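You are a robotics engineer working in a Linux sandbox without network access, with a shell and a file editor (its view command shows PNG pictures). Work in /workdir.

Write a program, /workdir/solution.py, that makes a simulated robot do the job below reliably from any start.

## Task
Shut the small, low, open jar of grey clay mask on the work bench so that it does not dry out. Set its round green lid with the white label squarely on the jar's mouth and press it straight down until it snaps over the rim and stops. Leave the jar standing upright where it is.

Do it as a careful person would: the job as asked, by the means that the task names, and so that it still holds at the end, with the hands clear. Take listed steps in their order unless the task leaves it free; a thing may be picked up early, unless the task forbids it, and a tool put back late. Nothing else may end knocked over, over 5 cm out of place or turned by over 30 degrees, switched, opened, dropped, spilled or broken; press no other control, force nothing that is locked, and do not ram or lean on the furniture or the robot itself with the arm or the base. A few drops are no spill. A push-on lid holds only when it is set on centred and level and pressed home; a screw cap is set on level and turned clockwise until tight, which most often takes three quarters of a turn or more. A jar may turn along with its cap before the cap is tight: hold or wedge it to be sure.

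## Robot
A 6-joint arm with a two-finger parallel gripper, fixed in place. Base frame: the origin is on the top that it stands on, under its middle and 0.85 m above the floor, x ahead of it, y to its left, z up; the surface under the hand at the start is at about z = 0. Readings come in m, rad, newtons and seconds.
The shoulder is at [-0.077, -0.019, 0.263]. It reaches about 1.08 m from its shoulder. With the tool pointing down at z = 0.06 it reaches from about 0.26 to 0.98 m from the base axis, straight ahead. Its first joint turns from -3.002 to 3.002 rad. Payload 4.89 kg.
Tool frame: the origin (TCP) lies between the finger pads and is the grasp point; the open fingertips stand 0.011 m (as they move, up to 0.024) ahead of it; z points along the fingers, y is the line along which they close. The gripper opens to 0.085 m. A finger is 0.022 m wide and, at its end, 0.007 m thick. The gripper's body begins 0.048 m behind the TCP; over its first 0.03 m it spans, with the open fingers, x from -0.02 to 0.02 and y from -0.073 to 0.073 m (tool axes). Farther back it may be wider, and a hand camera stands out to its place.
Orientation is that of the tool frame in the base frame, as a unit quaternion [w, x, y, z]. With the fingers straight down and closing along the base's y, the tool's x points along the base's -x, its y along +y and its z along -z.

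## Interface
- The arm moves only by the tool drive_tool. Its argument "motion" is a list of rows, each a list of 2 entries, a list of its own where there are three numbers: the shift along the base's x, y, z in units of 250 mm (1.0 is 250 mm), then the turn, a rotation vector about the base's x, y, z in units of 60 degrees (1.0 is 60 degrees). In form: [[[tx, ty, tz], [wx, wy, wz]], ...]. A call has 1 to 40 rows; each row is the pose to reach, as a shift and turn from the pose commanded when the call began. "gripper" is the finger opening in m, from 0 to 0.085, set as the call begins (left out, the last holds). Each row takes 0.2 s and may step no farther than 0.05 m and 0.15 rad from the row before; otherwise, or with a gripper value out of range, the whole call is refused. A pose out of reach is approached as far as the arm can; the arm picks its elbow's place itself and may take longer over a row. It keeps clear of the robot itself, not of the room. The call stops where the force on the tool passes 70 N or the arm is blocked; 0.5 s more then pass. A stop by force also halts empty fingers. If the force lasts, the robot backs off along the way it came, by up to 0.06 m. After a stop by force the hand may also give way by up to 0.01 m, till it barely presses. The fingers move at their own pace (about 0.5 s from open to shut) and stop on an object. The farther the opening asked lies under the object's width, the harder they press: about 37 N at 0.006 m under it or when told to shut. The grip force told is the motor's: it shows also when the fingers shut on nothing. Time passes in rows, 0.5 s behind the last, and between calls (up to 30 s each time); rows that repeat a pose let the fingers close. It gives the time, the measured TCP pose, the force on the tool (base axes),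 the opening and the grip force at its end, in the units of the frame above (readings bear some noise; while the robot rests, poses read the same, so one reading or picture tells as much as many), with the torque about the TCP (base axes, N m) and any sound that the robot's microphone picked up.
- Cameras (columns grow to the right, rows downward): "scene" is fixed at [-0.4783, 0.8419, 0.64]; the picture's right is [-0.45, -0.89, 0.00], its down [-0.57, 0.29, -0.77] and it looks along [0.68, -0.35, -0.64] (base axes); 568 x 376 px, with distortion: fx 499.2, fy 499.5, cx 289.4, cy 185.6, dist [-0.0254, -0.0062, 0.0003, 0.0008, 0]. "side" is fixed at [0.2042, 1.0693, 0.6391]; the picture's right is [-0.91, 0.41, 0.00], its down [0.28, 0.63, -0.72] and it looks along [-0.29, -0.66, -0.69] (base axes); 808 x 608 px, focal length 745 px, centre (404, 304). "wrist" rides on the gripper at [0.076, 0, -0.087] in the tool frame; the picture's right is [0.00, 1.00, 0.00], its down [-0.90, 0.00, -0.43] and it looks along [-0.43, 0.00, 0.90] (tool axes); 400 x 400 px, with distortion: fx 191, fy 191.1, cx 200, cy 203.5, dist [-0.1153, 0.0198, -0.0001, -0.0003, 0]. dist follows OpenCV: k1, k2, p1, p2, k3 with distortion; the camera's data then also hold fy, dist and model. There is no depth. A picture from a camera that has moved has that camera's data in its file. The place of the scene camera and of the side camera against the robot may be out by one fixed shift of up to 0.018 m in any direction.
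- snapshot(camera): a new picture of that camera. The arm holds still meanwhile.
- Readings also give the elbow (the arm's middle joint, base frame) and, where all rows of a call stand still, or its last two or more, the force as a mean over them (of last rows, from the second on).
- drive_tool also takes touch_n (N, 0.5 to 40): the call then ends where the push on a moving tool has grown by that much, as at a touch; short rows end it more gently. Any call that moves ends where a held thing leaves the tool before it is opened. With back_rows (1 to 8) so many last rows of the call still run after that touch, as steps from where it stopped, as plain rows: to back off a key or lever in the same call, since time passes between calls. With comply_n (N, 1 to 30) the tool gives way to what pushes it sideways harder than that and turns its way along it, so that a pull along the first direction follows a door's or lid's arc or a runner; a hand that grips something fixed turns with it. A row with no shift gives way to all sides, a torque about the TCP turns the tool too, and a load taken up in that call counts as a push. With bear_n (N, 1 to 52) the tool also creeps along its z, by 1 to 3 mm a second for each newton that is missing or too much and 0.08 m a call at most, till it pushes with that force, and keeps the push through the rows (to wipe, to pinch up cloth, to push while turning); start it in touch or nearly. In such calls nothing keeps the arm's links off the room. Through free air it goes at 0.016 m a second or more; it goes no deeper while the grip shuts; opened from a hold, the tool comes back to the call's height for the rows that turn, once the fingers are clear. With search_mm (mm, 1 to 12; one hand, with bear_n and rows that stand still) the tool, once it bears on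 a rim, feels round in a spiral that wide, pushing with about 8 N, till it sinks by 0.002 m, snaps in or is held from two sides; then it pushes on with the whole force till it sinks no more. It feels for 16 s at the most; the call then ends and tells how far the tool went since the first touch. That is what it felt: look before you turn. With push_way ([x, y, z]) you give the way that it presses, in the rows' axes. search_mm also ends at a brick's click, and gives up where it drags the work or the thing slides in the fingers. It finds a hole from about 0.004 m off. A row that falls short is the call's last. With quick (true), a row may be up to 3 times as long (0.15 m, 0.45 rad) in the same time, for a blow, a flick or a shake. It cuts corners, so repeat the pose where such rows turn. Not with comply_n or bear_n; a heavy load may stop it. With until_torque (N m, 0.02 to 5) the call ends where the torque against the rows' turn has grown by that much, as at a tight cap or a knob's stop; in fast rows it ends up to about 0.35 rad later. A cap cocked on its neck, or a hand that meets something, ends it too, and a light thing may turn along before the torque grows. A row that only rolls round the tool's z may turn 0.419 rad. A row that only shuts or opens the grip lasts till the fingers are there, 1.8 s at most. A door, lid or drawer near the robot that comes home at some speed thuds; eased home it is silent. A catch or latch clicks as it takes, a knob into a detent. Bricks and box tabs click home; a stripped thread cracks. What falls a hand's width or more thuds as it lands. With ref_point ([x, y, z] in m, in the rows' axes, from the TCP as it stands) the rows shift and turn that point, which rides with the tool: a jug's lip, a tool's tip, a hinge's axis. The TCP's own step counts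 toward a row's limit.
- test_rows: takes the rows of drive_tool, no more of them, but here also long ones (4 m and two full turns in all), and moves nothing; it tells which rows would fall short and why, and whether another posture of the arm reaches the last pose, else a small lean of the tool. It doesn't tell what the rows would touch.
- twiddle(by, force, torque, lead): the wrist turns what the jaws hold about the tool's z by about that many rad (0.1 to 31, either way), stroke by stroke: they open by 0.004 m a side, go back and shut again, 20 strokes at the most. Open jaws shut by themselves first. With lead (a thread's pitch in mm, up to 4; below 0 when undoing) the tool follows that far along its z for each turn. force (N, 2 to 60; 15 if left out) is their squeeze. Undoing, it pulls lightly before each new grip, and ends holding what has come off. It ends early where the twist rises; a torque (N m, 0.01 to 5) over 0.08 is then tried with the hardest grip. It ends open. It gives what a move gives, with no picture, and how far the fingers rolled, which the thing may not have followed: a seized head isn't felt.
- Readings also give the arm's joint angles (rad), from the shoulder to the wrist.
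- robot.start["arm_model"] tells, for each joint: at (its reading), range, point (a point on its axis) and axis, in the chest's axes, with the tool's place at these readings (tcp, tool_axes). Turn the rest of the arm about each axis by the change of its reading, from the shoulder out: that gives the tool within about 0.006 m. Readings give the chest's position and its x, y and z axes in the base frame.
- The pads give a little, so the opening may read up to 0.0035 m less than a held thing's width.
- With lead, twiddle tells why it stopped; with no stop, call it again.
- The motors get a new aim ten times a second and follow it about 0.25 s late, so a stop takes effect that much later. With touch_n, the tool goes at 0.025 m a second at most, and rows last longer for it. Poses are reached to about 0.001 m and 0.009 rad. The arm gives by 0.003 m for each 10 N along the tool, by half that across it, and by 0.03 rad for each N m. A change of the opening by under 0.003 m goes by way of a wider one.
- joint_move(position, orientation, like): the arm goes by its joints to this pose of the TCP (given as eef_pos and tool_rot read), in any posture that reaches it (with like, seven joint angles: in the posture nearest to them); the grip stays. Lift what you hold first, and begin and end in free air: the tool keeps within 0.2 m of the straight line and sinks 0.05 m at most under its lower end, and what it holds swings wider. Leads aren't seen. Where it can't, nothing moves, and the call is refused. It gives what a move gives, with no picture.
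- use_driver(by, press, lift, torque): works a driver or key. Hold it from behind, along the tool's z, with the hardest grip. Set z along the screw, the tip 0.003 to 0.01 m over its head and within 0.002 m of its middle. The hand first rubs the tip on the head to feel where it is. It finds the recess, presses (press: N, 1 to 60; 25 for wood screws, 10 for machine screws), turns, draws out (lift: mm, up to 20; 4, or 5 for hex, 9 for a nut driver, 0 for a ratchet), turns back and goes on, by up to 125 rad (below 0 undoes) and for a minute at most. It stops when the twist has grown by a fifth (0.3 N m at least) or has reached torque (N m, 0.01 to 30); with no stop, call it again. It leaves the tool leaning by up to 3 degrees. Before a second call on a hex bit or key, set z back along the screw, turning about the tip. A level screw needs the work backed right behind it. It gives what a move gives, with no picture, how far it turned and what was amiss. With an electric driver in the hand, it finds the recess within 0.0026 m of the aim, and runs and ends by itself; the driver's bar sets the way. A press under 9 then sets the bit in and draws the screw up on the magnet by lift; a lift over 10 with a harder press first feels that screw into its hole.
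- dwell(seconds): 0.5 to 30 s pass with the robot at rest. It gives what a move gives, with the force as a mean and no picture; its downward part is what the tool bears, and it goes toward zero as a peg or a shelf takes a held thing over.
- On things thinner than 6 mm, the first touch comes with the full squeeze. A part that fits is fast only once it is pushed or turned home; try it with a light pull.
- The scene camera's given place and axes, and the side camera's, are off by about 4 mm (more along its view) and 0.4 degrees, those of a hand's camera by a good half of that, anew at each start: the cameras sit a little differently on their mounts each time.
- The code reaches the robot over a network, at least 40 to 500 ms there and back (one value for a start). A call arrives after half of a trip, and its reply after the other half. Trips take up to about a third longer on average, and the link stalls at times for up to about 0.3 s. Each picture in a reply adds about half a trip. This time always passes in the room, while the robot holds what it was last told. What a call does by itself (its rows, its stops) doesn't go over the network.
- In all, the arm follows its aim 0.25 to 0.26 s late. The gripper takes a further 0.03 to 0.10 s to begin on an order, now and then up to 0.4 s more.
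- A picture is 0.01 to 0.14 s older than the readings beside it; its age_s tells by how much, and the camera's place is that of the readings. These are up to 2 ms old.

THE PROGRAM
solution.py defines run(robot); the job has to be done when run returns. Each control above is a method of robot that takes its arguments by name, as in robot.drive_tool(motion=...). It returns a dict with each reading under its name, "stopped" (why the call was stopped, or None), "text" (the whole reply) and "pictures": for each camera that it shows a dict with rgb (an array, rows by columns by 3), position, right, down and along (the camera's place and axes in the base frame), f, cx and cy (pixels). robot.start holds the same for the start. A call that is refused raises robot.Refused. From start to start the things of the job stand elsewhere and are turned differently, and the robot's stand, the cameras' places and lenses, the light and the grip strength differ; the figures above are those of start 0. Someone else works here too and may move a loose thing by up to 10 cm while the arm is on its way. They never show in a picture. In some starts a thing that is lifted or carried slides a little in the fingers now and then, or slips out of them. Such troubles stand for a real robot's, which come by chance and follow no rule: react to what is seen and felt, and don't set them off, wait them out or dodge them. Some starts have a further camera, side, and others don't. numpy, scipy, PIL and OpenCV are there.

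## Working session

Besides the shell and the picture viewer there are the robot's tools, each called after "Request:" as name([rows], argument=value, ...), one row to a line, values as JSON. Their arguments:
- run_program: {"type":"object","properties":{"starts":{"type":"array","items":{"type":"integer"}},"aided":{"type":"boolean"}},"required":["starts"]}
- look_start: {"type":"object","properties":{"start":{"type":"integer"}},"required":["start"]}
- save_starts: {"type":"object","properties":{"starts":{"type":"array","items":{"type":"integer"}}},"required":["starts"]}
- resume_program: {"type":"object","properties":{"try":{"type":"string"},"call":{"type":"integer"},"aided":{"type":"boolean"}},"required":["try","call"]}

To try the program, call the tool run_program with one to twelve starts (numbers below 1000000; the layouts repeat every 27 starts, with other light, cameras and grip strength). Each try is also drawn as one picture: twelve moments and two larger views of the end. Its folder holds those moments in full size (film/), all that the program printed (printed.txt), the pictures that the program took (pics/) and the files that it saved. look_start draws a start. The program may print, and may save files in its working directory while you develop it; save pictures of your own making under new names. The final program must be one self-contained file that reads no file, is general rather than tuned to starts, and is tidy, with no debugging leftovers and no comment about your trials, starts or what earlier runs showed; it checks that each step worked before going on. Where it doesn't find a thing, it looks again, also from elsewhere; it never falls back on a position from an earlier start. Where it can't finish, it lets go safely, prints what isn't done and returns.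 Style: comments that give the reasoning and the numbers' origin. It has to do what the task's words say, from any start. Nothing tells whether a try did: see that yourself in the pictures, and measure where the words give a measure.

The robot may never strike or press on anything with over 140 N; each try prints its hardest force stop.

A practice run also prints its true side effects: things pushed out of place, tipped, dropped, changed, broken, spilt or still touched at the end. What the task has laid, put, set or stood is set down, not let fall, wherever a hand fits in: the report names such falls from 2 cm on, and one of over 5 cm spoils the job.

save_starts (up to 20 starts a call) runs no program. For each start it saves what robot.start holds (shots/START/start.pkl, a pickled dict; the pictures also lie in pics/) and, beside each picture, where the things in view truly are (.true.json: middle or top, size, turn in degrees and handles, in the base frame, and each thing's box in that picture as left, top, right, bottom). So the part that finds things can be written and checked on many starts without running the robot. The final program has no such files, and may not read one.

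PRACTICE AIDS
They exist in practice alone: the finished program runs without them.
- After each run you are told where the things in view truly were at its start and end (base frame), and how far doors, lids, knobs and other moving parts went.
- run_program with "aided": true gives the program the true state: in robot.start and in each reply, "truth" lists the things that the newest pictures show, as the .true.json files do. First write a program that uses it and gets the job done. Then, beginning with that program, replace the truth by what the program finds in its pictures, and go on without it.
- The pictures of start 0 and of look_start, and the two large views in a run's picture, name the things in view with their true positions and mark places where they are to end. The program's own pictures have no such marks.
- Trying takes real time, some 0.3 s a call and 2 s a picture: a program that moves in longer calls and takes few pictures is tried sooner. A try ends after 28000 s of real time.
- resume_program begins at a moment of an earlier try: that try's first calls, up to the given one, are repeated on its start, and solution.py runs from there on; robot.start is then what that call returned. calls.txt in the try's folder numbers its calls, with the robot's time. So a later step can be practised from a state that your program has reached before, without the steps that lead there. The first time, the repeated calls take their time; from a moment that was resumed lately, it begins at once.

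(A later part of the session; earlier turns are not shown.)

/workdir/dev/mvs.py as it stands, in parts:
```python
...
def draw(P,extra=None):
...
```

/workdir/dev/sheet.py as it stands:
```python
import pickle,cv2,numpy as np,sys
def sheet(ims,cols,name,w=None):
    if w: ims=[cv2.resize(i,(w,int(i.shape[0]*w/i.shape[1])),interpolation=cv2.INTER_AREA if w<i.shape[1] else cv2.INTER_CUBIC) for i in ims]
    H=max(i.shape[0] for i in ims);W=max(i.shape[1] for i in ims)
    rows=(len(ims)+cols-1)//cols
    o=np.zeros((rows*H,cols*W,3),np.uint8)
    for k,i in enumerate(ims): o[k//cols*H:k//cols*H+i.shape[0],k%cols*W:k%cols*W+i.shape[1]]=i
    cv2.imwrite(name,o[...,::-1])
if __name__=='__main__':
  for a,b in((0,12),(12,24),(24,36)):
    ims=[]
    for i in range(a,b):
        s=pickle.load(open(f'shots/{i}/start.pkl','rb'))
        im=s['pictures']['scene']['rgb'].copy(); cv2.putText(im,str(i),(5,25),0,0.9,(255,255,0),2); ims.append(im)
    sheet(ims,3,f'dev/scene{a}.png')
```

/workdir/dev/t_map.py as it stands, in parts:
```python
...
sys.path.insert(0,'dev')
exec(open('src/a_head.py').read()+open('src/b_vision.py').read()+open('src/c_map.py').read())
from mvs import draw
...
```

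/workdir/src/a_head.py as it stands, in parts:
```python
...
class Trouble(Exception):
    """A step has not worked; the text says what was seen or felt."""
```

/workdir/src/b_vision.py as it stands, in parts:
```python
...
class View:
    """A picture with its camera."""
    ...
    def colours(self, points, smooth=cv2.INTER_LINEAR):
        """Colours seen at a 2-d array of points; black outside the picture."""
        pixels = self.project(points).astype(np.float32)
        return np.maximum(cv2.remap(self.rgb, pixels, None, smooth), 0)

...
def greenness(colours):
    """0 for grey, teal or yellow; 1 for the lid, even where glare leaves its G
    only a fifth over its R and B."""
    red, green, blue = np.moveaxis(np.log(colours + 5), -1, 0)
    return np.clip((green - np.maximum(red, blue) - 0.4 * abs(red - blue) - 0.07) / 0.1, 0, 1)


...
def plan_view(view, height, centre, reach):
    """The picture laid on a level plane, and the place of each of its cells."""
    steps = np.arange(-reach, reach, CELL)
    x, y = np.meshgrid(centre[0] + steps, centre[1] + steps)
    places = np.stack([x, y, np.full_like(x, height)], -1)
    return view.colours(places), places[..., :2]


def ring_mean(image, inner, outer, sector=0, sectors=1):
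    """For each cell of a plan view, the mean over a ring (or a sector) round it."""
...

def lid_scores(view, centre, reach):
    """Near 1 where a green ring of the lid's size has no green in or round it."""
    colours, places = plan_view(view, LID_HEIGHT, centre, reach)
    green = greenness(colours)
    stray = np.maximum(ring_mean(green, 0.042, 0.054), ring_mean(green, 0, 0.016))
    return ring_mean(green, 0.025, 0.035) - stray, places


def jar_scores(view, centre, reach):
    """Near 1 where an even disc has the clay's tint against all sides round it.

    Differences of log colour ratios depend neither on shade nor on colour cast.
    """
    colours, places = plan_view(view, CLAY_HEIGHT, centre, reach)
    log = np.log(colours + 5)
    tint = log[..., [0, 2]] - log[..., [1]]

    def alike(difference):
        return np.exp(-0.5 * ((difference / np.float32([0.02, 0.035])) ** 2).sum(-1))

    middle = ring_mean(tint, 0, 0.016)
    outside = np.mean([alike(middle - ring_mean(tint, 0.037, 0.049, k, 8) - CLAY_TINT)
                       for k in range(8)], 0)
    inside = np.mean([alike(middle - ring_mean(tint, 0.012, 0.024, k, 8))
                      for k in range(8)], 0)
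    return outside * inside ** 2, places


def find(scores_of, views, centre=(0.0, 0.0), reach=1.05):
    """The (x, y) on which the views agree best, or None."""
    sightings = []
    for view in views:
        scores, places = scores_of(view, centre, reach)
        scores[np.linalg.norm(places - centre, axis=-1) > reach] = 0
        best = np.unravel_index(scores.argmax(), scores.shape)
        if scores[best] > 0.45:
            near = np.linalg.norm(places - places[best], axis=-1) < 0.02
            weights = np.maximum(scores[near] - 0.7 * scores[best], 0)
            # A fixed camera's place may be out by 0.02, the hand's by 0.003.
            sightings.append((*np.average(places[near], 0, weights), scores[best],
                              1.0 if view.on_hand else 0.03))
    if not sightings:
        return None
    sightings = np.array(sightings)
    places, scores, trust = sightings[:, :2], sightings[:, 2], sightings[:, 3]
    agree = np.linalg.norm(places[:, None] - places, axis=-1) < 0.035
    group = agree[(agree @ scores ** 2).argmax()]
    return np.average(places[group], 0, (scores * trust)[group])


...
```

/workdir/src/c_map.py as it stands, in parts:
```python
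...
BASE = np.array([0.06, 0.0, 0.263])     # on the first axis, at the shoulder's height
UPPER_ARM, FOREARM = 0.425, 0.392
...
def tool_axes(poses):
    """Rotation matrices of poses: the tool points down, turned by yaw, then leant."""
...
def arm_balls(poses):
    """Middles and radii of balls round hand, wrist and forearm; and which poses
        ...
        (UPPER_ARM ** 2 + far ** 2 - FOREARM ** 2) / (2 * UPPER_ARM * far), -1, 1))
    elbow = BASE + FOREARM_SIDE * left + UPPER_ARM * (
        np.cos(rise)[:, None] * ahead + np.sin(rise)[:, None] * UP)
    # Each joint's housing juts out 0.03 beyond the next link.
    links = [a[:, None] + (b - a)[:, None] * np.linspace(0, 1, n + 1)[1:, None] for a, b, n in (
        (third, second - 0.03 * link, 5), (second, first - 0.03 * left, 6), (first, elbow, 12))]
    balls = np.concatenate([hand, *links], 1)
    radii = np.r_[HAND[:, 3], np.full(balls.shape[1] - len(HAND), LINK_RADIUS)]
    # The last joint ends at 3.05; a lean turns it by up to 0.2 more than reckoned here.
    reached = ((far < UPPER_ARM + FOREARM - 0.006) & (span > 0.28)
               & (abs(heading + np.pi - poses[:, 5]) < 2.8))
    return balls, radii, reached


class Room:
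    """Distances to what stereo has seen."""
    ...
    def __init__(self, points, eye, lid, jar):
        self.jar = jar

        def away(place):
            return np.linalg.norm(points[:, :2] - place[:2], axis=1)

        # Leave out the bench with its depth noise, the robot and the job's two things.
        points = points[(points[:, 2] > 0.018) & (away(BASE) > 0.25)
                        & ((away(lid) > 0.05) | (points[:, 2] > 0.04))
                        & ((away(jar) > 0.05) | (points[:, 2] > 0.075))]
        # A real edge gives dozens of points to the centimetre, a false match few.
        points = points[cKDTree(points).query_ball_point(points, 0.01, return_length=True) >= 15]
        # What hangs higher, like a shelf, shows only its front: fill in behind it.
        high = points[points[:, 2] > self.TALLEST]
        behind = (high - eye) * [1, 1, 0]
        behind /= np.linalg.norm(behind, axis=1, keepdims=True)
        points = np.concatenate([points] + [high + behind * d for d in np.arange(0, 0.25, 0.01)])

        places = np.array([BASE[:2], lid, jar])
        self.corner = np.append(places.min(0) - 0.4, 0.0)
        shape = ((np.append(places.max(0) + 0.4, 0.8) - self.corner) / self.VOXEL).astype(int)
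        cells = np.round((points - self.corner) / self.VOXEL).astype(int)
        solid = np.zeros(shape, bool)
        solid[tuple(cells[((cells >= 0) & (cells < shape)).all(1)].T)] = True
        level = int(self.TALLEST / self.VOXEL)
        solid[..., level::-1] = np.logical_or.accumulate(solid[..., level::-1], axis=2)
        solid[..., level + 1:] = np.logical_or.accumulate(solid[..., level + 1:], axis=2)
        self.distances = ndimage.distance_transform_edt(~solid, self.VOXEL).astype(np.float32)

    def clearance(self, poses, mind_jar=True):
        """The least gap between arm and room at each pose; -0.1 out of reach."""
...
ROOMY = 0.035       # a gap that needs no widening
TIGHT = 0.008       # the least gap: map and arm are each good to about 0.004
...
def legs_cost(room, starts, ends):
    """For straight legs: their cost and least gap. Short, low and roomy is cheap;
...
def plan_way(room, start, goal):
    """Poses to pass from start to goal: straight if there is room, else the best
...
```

```bash
cd /workdir; cut -c1-190 runs/007_start10/printed.txt | head -8; python3 - <<'E'
import pickle
s=pickle.load(open('shots/10/start.pkl','rb')); print(s['arm_model'])
E
```

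```text
dict_keys(['stopped', 'text', 'would fall short', 'pictures'])
0.06 20 would fall short: row 11, 12, 13, 14 (row 11: the arm would meet the robot's body; short by 0.015 m and 0.0 rad; another posture of the arm reaches the last pose)
0.06 45 would fall short: row 11, 12, 13, 14 (row 11: the arm would meet the robot's body; short by 0.016 m and 0.0 rad; no clear posture reaches the last pose from here; it does with the to
0.06 60 would fall short: row 11, 12, 13, 14 (row 11: the arm would meet the robot's body; short by 0.015 m and 0.0 rad; no clear posture reaches the last pose from here; it does with the to
0.06 90 would fall short: row 11, 12, 13, 14 (row 11: the arm would meet the robot's body; short by 0.016 m and 0.0 rad; no clear posture reaches the last pose from here; it does with the to
0.06 110 would fall short: row 1, 2, 3, 4, 5, 6, 7, 8, 9, 10, 11, 12, 13, 14 (row 1: the arm would meet the robot's body; short by 0.45 m and 0.0 rad; no clear posture reaches the last pose 
0.2 20 would fall short: row 14 (row 14: the arm would meet the robot's body; short by 0.016 m and 0.0 rad; no clear posture reaches the last pose from here; it does with the tool turned by 
0.2 45 would fall short: row 14 (row 14: the arm would meet the robot's body; short by 0.018 m and 0.0 rad; no clear posture reaches the last pose from here; it does with the tool turned by 
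{'at': [0.22131, -0.42359, 0.0, 2.18498, 1.76156, 1.57115, 0.22131], 'range': [[-2.96706, 2.96706], [-1.65806, 1.95477], [0.0, 0.0], [0.03491, 2.86234], [-1.15192, 4.76475], [-2.96706, 2.96706], [-3.05433, 3.05433]], 'point': [[0.06, 0.0, 0.0], [0.0297, 0.1346, 0.0], [0.0297, 0.1346, 0.0], [-0.112, -0.0315, 0.3875], [0.2635, 0.053, 0.3132], [0.2357, 0.1769, 0.3132], [0.3332, 0.1988, 0.2133]], 'axis': [[0.0, 0.0, 1.0], [-0.2196, 0.9756, 0.0], [0.0, 0.0, 0.0], [-0.2196, 0.9756, 0.0], [0.2196, -0.9756, 0.0], [-0.9756, -0.2196, -0.0002], [0.0003, -0.0003, -1.0]], 'slides': [False, False, False, False, False, False, False], 'tcp': [0.3333, 0.1988, 0.0712], 'tool_axes': [[-1.0, -0.0001, -0.0003], [-0.0001, 1.0, -0.0003], [0.0003, -0.0003, -1.0]]}
```

View /workdir/runs/006_start10/film.png

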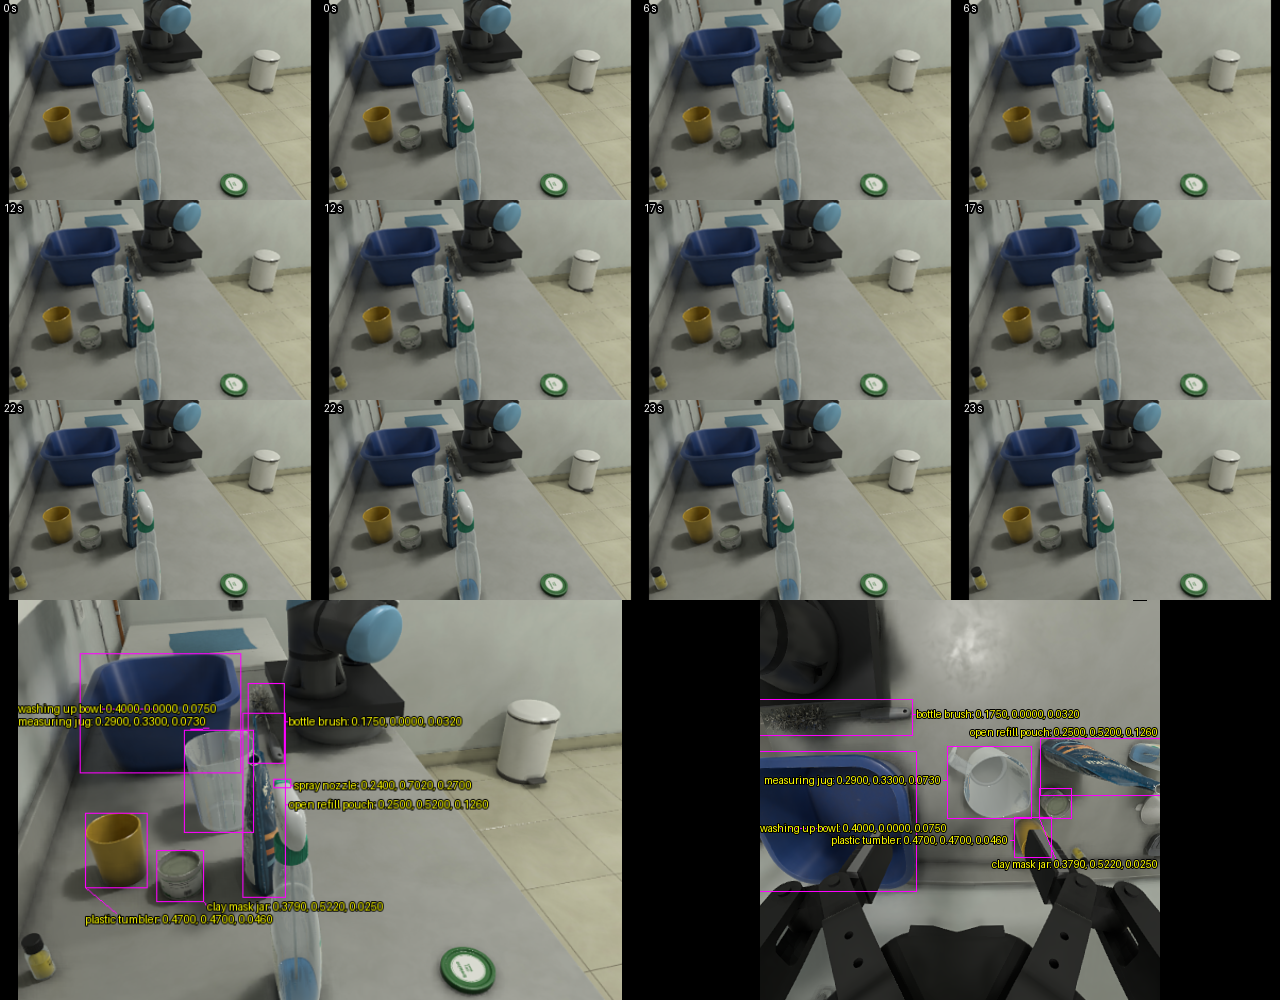

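```bash
cd /workdir; cat > dev/t3.py <<'E'
import sys,pickle,time,os
sys.path.insert(0,'dev')
exec(open('src/a_head.py').read()+open('src/b_vision.py').read())
from sheet import sheet
ims=[]
for run in ('003_start5','005_start32','005_start59'):
  L=pickle.load(open(f'runs/{run}/log.pkl','rb'))
  n=0
  for i,r in enumerate(L):
    if 'eef_pos' in r: last=r
    if 'wrist' in r.get('pictures',{}):
        t=[t for t in r['truth'] if t['name']=='clay mask jar']
        if not t: continue
        c=np.array(t[0]['centre']); v=View(r['pictures']['wrist'],True)
        print(run,i,((c-last['eef_pos'])*1000).round(0),last['opening'])
        if np.linalg.norm(c-v.position)<0.3 and n<4:
            n+=1
            s=np.arange(-0.05,0.05,0.0003); x,y=np.meshgrid(c[0]+s,c[1]+s)
            ims.append(np.clip(v.colours(np.stack([x,y,0*x+0.049],-1),cv2.INTER_CUBIC)*1.3,0,255).astype(np.uint8))
sheet(ims,4,'dev/c.png')
E
python3 dev/t3.py | head -40
```

```text
003_start5 0 [ -40. -104. -217.] 0.0851
003_start5 2 [  26. -322. -172.] 0.0851
003_start5 6 [  29. -317.  -57.] 0.0851
003_start5 8 [  30. -318.  -17.] 0.0851
003_start5 12 [  28. -318.    6.] 0.0722
003_start5 16 [  28. -320.  -71.] 0.0722
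003_start5 20 [ -1.   3. -79.] 0.0722
003_start5 22 [  1.  -1. -50.] 0.0722
003_start5 24 [  2.  -1. -42.] 0.0722
003_start5 41 [ -0.   0. -30.] 0.0722
003_start5 46 [  1.   2. -98.] 0.0849
005_start32 0 [ 270.   88. -241.] 0.0851
005_start32 2 [  30. -320.  -77.] 0.0851
005_start32 10 [  3.  -2. -77.] 0.0719
005_start32 19 [ -1.  -6. -41.] 0.0719
005_start32 21 [ -2.  -4. -55.] 0.0719
005_start32 32 [  0.  -6. -41.] 0.0719
005_start32 34 [  0.  -5. -53.] 0.0719
005_start32 46 [  1.  -4. -41.] 0.0719
005_start32 48 [  1.  -2. -54.] 0.0719
005_start32 60 [ -2.  -3. -41.] 0.0719
005_start32 62 [ -1.  -3. -53.] 0.0719
005_start32 69 [  0.   0. -36.] 0.0719
005_start32 72 [ -0.  -1. -82.] 0.0854
005_start32 77 [  1.   2. -52.] 0.0002
005_start59 0 [-276.   44. -264.] 0.0853
005_start59 2 [  29. -319.  -74.] 0.0853
005_start59 8 [ -1.  -1. -75.] 0.072
005_start59 19 [  4.  -4. -41.] 0.072
005_start59 21 [  5.  -4. -54.] 0.072
005_start59 33 [  3.  -3. -40.] 0.072
005_start59 35 [  3.  -2. -52.] 0.072
005_start59 46 [  3.  -2. -37.] 0.072
005_start59 48 [  2.  -0. -50.] 0.072
005_start59 60 [  1.  -3. -38.] 0.072
005_start59 62 [  2.  -2. -50.] 0.072
005_start59 72 [ -1.  -0. -34.] 0.072
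005_start59 75 [ -0.   0. -81.] 0.0855
005_start59 80 [ -1.  -1. -52.] 0.0001
```

View /workdir/dev/c.png

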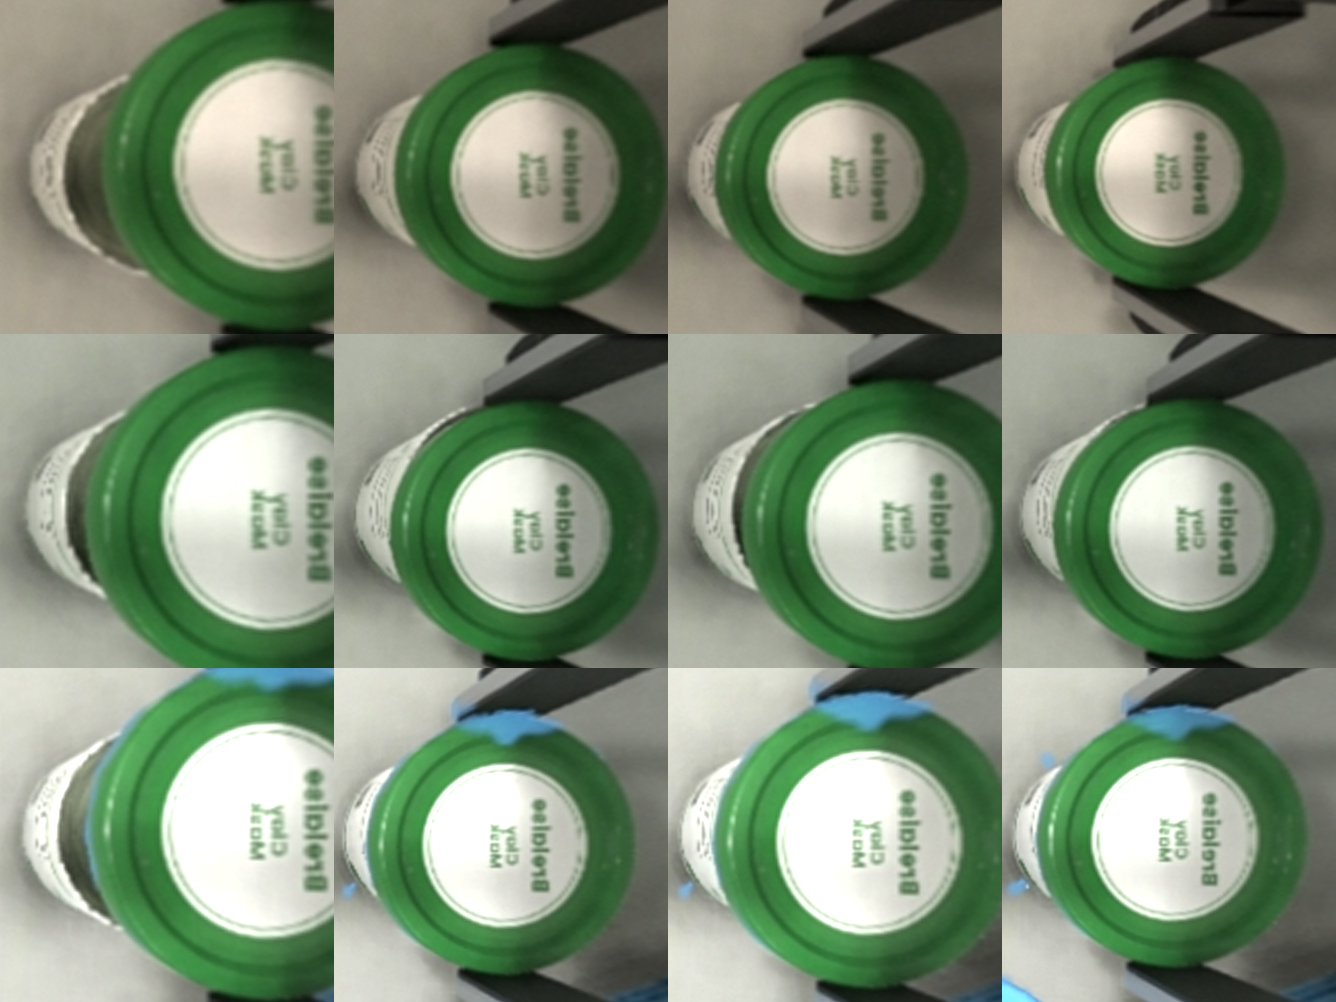

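```bash
cd /workdir; python3 - <<'E'
import re
p='src/b_vision.py'; s=open(p).read()
s=s.replace('''def lid_scores(view, centre, reach):
    """Near 1 where a green ring of the lid's size has no green in or round it."""
    colours, places = plan_view(view, LID_HEIGHT, centre, reach)
    green = greenness(colours)
    stray = np.maximum(ring_mean(green, 0.042, 0.054), ring_mean(green, 0, 0.016))
    return ring_mean(green, 0.025, 0.035) - stray, places


def jar_scores(view, centre, reach):''','''def lid_scores(colours):
    """Near 1 where a green ring of the lid's size has no green in or round it."""
    green = greenness(colours)
    stray = np.maximum(ring_mean(green, 0.042, 0.054), ring_mean(green, 0, 0.016))
    return ring_mean(green, 0.025, 0.035) - stray


def jar_scores(colours):''')
s=s.replace('''    colours, places = plan_view(view, CLAY_HEIGHT, centre, reach)
    log = np.log(colours + 5)''','''    log = np.log(colours + 5)''')
s=s.replace("return outside * inside ** 2, places","return outside * inside ** 2")
s=s.replace('''def find(scores_of, views, centre=(0.0, 0.0), reach=1.05):
    """The (x, y) on which the views agree best, or None."""''','''def find(scores_of, height, views, centre=(0.0, 0.0), reach=1.05):
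    """The (x, y) at that height on which the views agree best, or None."""''')
s=s.replace('''        scores, places = scores_of(view, centre, reach)
''','''        colours, places = plan_view(view, height, centre, reach)
        scores = scores_of(colours)
''')
open(p,'w').write(s)

p='src/c_map.py'; s=open(p).read()
s=s.replace('''        # Leave out the bench with its depth noise, the robot and the job's two things.
        points = points[(points[:, 2] > 0.018) & (away(BASE) > 0.25)
                        & ((away(lid) > 0.05) | (points[:, 2] > 0.04))
                        & ((away(jar) > 0.05) | (points[:, 2] > 0.075))]''','''        # Leave out the bench with its depth noise, the robot, and the lid and the
        # jar wherever they may have stood (they may be moved by 0.1).
        points = points[(points[:, 2] > 0.018) & (away(BASE) > 0.25)
                        & ((away(lid) > 0.15) | (points[:, 2] > 0.03))
                        & ((away(jar) > 0.15) | (points[:, 2] > 0.07))]''')
s=s.replace('''    # The last joint ends at 3.05; a lean turns it by up to 0.2 more than reckoned here.
    reached = ((far < UPPER_ARM + FOREARM - 0.006) & (span > 0.28)
               & (abs(heading + np.pi - poses[:, 5]) < 2.8))''','''    # An upper arm that leans back by 0.4 meets the robot's body. The last joint
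    # ends at 3.05; a lean turns it by up to 0.2 more than reckoned here.
    reached = ((far < UPPER_ARM + FOREARM - 0.006) & (span > 0.28) & (rise < np.pi / 2 + 0.33)
               & (abs(heading + np.pi - poses[:, 5]) < 2.8))''')
open(p,'w').write(s)
E
cat > src/d_grip.py <<'E'
# ---------------------------------------------------------------- grips

TIPS_OPEN, TIPS_ON_LID, TIPS_SHUT = 0.0108, 0.0158, 0.0241  # the fingertips, ahead of the TCP
HALF_FINGER = 0.011
CAMERA = np.array([0.076, 0.0, -0.087])     # in tool axes
# The hand may tilt about the line along which it closes, and still grip a level
# lid. A tilt over 0 lifts the camera; under -20 degrees it would near the bench.
TILTS = np.radians([0, 10, -10, 20, -20, 30])


def tilted(place, yaw, tilt):
    return np.r_[place, tilt * np.sin(yaw), -tilt * np.cos(yaw), yaw]


def shifted(pose, up, back=0.0):
    """The pose raised, and moved level away from the camera's side."""
    return pose + [-back * np.cos(pose[5]), -back * np.sin(pose[5]), up, 0, 0, 0]


def tip_depth(tips, tilt):
    """How far the fingertips' lowest corner lies under the TCP."""
    return tips * np.cos(tilt) + HALF_FINGER * abs(np.sin(tilt))


def grip_pose(point, yaw, tilt):
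    """The pose that grips a level lid whose lower edge has its middle at point.

    The fingertips end 0.001 above that edge. Tilted pads meet the lid near their
    lowest corner, where they cover most of its height.
    """
    pose = tilted(point + (tip_depth(TIPS_ON_LID, tilt) + 0.001) * UP, yaw, tilt)
    ahead = TIPS_ON_LID * np.sin(tilt) - 0.012 * np.sin(tilt) * np.cos(tilt)
    return shifted(pose, 0.0, ahead)


def lid_looks(tilt):
    """(up, back) from the grip: poses on the tool's axis from which to see the lid."""
    return [(up, up * np.tan(tilt)) for up in (0.10, 0.06)]


def jar_looks(tilt):
    """(up, back) from the seat: poses where the camera sees the whole rim past the
    held lid. The lowest comes first, as it shows the rim largest."""
    beside, _, over = tool_axes(tilted(np.zeros(3), 0.0, tilt)) @ (CAMERA - TIPS_ON_LID * UP)
    slope = (beside - LID_RADIUS) / over    # of the sight line past the lid's edge
    return [(up, max(0.0, LID_RADIUS + JAR_RADIUS + 0.006 - slope * up))
            for up in (0.035, 0.07, 0.11, 0.15)]


def best_approach(room, point, tilt, looks, yaw_now, mind_jar):
    """(merit, grip pose, look pose) for the yaw and look with most room.

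    The merit is the least gap on the way from look to grip, less a few mm for
    turning far or for a worse look.
    """
    heading = np.arctan2(*(point - BASE)[1::-1])
    choices = []
    for yaw in heading + np.pi + np.arange(-3.0, 2.7, 0.15):
        low = grip_pose(point, yaw, tilt)
        for rank, (up, back) in enumerate(looks):
            above, look = shifted(low, 0.035), shifted(low, up, back)
            way = np.r_[np.linspace(low, above, 4), np.linspace(above, look, 8)]
            gap = room.clearance(way, mind_jar).min()
            if gap > TIGHT:
                merit = min(gap, ROOMY) + 0.05 * min(gap, 0.1)
                choices.append((merit - 0.002 * rank - 0.0015 * abs(yaw - yaw_now), low, look))
    return max(choices, key=lambda choice: choice[0], default=(-np.inf, None, None))


def best_tilt(room, lid, jar, yaw_now):
    """The tilt with most room at both places; 10 degrees must gain 0.004 of it."""
    seat = np.append(jar, SHUT_HEIGHT)
    merits = [min(best_approach(room, lid, tilt, lid_looks(tilt), yaw_now, lid[2] < 0.02)[0],
                  best_approach(room, seat, tilt, jar_looks(tilt), yaw_now, False)[0])
              - 0.023 * abs(tilt) for tilt in TILTS]
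    if max(merits) == -np.inf:
        raise Trouble("the map shows no room for the hand at the lid or at the jar")
    return TILTS[np.argmax(merits)]


E
cat > dev/t_plan.py <<'E'
import sys,pickle,time,os
exec(''.join(open(f'src/{f}.py').read() for f in('a_head','b_vision','c_map','d_grip')))
np.set_printoptions(precision=3,suppress=True,linewidth=150)
cases=[(s,None) for s in (1,4,7,9,17)]+[(9,(0.379,0.522)),(4,(0.159,0.637)),(9,(0.144,0.68)),(9,(0.142,0.624))]
for s,j in cases:
    P,eye,lid,jar=pickle.load(open(f'dev/cloud{s}.pkl','rb'))
    if j is not None:
        P=P[~((np.linalg.norm(P[:,:2]-jar,axis=1)<0.06)&(P[:,2]<0.08))]; jar=np.array(j)
    room=Room(P,eye,lid,jar); t=time.time(); lid3=np.append(lid,0); seat=np.append(jar,SHUT_HEIGHT)
    print(s,jar,[round(best_approach(room,seat,t_,jar_looks(t_),np.pi,False)[0],3) for t_ in TILTS])
    try:
        tilt=best_tilt(room,lid3,jar,np.pi)
        m,low,look=best_approach(room,seat,tilt,jar_looks(tilt),np.pi,False)
        m2,glow,glook=best_approach(room,lid3,tilt,lid_looks(tilt),low[5],True)
        t1=time.time()
        st=shifted(glow,0.05); way=np.array([st]+plan_way(room,st,look))
        print('  tilt',np.degrees(tilt).round(),'low',low,'look',look[:3],'gaps',legs_cost(room,way[:-1],way[1:])[1],'t',round(t1-t,1),round(time.time()-t1,1)); print(way)
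    except Trouble as e: print(e)
E
python3 dev/t_plan.py
```

```text
1 [0.336 0.809] [np.float64(0.015), np.float64(0.014), np.float64(0.009), np.float64(0.021), np.float64(0.021), np.float64(0.032)]
  tilt 30.0 low [0.339 0.809 0.064 0.134 0.506 2.883] look [0.416 0.788 0.099] gaps [0.063 0.034 0.032 0.033 0.032 0.032 0.033] t 0.7 1.5
[[ 0.015  0.873  0.07  -0.012 -0.523  6.261]
 [ 0.102  0.793  0.134  0.086 -0.459  4.646]
 [ 0.204  0.711  0.302  0.175 -0.386  3.203]
 [ 0.28   0.72   0.306  0.204 -0.4    3.054]
 [ 0.365  0.73   0.216  0.226 -0.369  2.893]
 [ 0.413  0.774  0.117  0.117 -0.157  2.982]
 [ 0.427  0.804  0.089  0.029  0.154  2.946]
 [ 0.416  0.788  0.099  0.134  0.506  2.883]]
4 [-0.009  0.554] [np.float64(0.04), np.float64(0.039), np.float64(0.04), np.float64(0.039), np.float64(0.04), np.float64(0.038)]
  tilt 0.0 low [-0.009  0.554  0.06   0.     0.     3.185] look [0.052 0.557 0.095] gaps [0.037 0.035 0.024] t 0.6 1.4
[[ 0.018  0.869  0.067  0.     0.     3.26 ]
 [ 0.035  0.722  0.06  -0.011  0.004  3.237]
 [ 0.058  0.576  0.115  0.005  0.004  3.228]
 [ 0.052  0.557  0.095  0.     0.     3.185]]
7 [0.752 0.052] [np.float64(0.04), np.float64(0.04), np.float64(0.039), np.float64(0.04), np.float64(0.04), np.float64(0.04)]
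  tilt 0.0 low [0.752 0.052 0.06  0.    0.    3.067] look [0.812 0.048 0.095] gaps [0.034 0.035 0.023] t 0.7 1.5
[[ 0.619 -0.018  0.067  0.     0.     3.109]
 [ 0.708  0.003  0.11  -0.017  0.002  3.034]
 [ 0.799  0.041  0.114 -0.     0.013  3.028]
 [ 0.812  0.048  0.095  0.     0.     3.067]]
9 [0.37  0.643] [-inf, -inf, -inf, -inf, -inf, -inf]
the map shows no room for the hand at the lid or at the jar
17 [0.146 0.834] [-inf, -inf, -inf, -inf, np.float64(0.009), np.float64(0.025)]
  tilt 30.0 low [ 0.144  0.832  0.064  0.348 -0.391  7.01 ] look [0.084 0.779 0.099] gaps [0.042] t 0.7 0.0
[[ 0.016  0.765  0.07   0.351 -0.389  7.018]
 [ 0.084  0.779  0.099  0.348 -0.391  7.01 ]]
9 [0.379 0.522] [np.float64(0.016), np.float64(0.015), np.float64(0.018), np.float64(0.015), np.float64(0.013), np.float64(0.016)]
  tilt 0.0 low [0.379 0.522 0.06  0.    0.    5.064] look [0.358 0.579 0.095] gaps [0.034 0.033 0.034 0.034 0.023] t 0.7 1.7
[[ 0.018  0.77   0.067  0.     0.     5.067]
 [ 0.19   0.61   0.29   0.113 -0.241  5.727]
 [ 0.295  0.622  0.302  0.088 -0.3    5.978]
 [ 0.354  0.592  0.206  0.077 -0.342  5.955]
 [ 0.38   0.585  0.131  0.034 -0.113  5.406]
 [ 0.358  0.579  0.095  0.     0.     5.064]]
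4 [0.159 0.637] [np.float64(0.005), np.float64(0.006), np.float64(0.017), np.float64(0.011), np.float64(0.02), np.float64(0.022)]
  tilt -10.0 low [ 0.158  0.637  0.062  0.012 -0.174  3.208] look [0.161 0.637 0.172] gaps [0.023] t 0.7 0.0
[[ 0.018  0.869  0.068  0.021 -0.173  3.26 ]
 [ 0.161  0.637  0.172  0.012 -0.174  3.208]]
9 [0.144 0.68 ] [np.float64(0.011), np.float64(0.022), np.float64(0.02), np.float64(0.033), np.float64(0.034), np.float64(0.033)]
  tilt -20.0 low [ 0.143  0.681  0.063 -0.168 -0.306  2.639] look [0.146 0.679 0.133] gaps [0.037] t 0.7 0.0
[[ 0.017  0.77   0.07  -0.16  -0.31   2.667]
 [ 0.146  0.679  0.133 -0.168 -0.306  2.639]]
9 [0.142 0.624] [-inf, np.float64(0.019), np.float64(0.02), np.float64(0.032), np.float64(0.034), np.float64(0.034)]
  tilt -20.0 low [ 0.142  0.625  0.063 -0.332 -0.107  1.882] look [0.153 0.588 0.098] gaps [0.033 0.02 ] t 0.7 1.1
[[ 0.017  0.77   0.07  -0.061 -0.344  2.967]
 [ 0.143  0.599  0.126 -0.293 -0.113  1.971]
 [ 0.153  0.588  0.098 -0.332 -0.107  1.882]]
```

```bash
cd /workdir; cat > dev/t3.py <<'E'
import sys,pickle,time,os
sys.path.insert(0,'dev')
exec(''.join(open(f'src/{f}.py').read() for f in('a_head','b_vision','c_map','d_grip')))
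from mvs import draw
np.set_printoptions(precision=3,suppress=True,linewidth=150)
P,eye,lid,jar=pickle.load(open(f'dev/cloud9.pkl','rb'))
room=Room(P,eye,lid,jar); seat=np.append(jar,SHUT_HEIGHT)
for yaw in np.arange(2,6.5,0.5):
    p=grip_pose(seat,yaw,0); b,r,ok=arm_balls(p[None])
    g=ndimage.map_coordinates(room.distances,((b[0]-room.corner)/room.VOXEL).T,order=1)-r
    k=np.argsort(g)[:2]; print(yaw,ok,[(int(i),b[0][i],round(g[i],3)) for i in k])
Q=P[(P[:,2]>0.018)]; Q=Q[cKDTree(Q).query_ball_point(Q, 0.01, return_length=True) >= 15]
cv2.imwrite('dev/c.png',draw(Q))
E
python3 dev/t3.py
```

```text
2.0 [ True] [(26, array([0.351, 0.656, 0.048]), np.float64(-0.01)), (0, array([0.328, 0.623, 0.056]), np.float64(0.004))]
2.5 [ True] [(26, array([0.347, 0.645, 0.048]), np.float64(-0.009)), (27, array([0.361, 0.665, 0.048]), np.float64(0.002))]
3.0 [ True] [(27, array([0.352, 0.658, 0.048]), np.float64(-0.009)), (26, array([0.349, 0.634, 0.048]), np.float64(-0.004))]
3.5 [ True] [(27, array([0.347, 0.647, 0.048]), np.float64(-0.011)), (26, array([0.356, 0.625, 0.048]), np.float64(0.006))]
4.0 [ True] [(27, array([0.348, 0.636, 0.048]), np.float64(-0.005)), (6, array([0.335, 0.674, 0.056]), np.float64(0.008))]
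4.5 [ True] [(6, array([0.324, 0.653, 0.056]), np.float64(0.0)), (7, array([0.322, 0.653, 0.076]), np.float64(0.001))]
5.0 [ True] [(25, array([0.353, 0.659, 0.048]), np.float64(-0.007)), (6, array([0.325, 0.63 , 0.056]), np.float64(0.002))]
5.5 [ True] [(25, array([0.348, 0.649, 0.048]), np.float64(-0.012)), (24, array([0.365, 0.666, 0.048]), np.float64(0.006))]
6.0 [ True] [(25, array([0.348, 0.637, 0.048]), np.float64(-0.006)), (24, array([0.354, 0.66 , 0.048]), np.float64(-0.005))]
```

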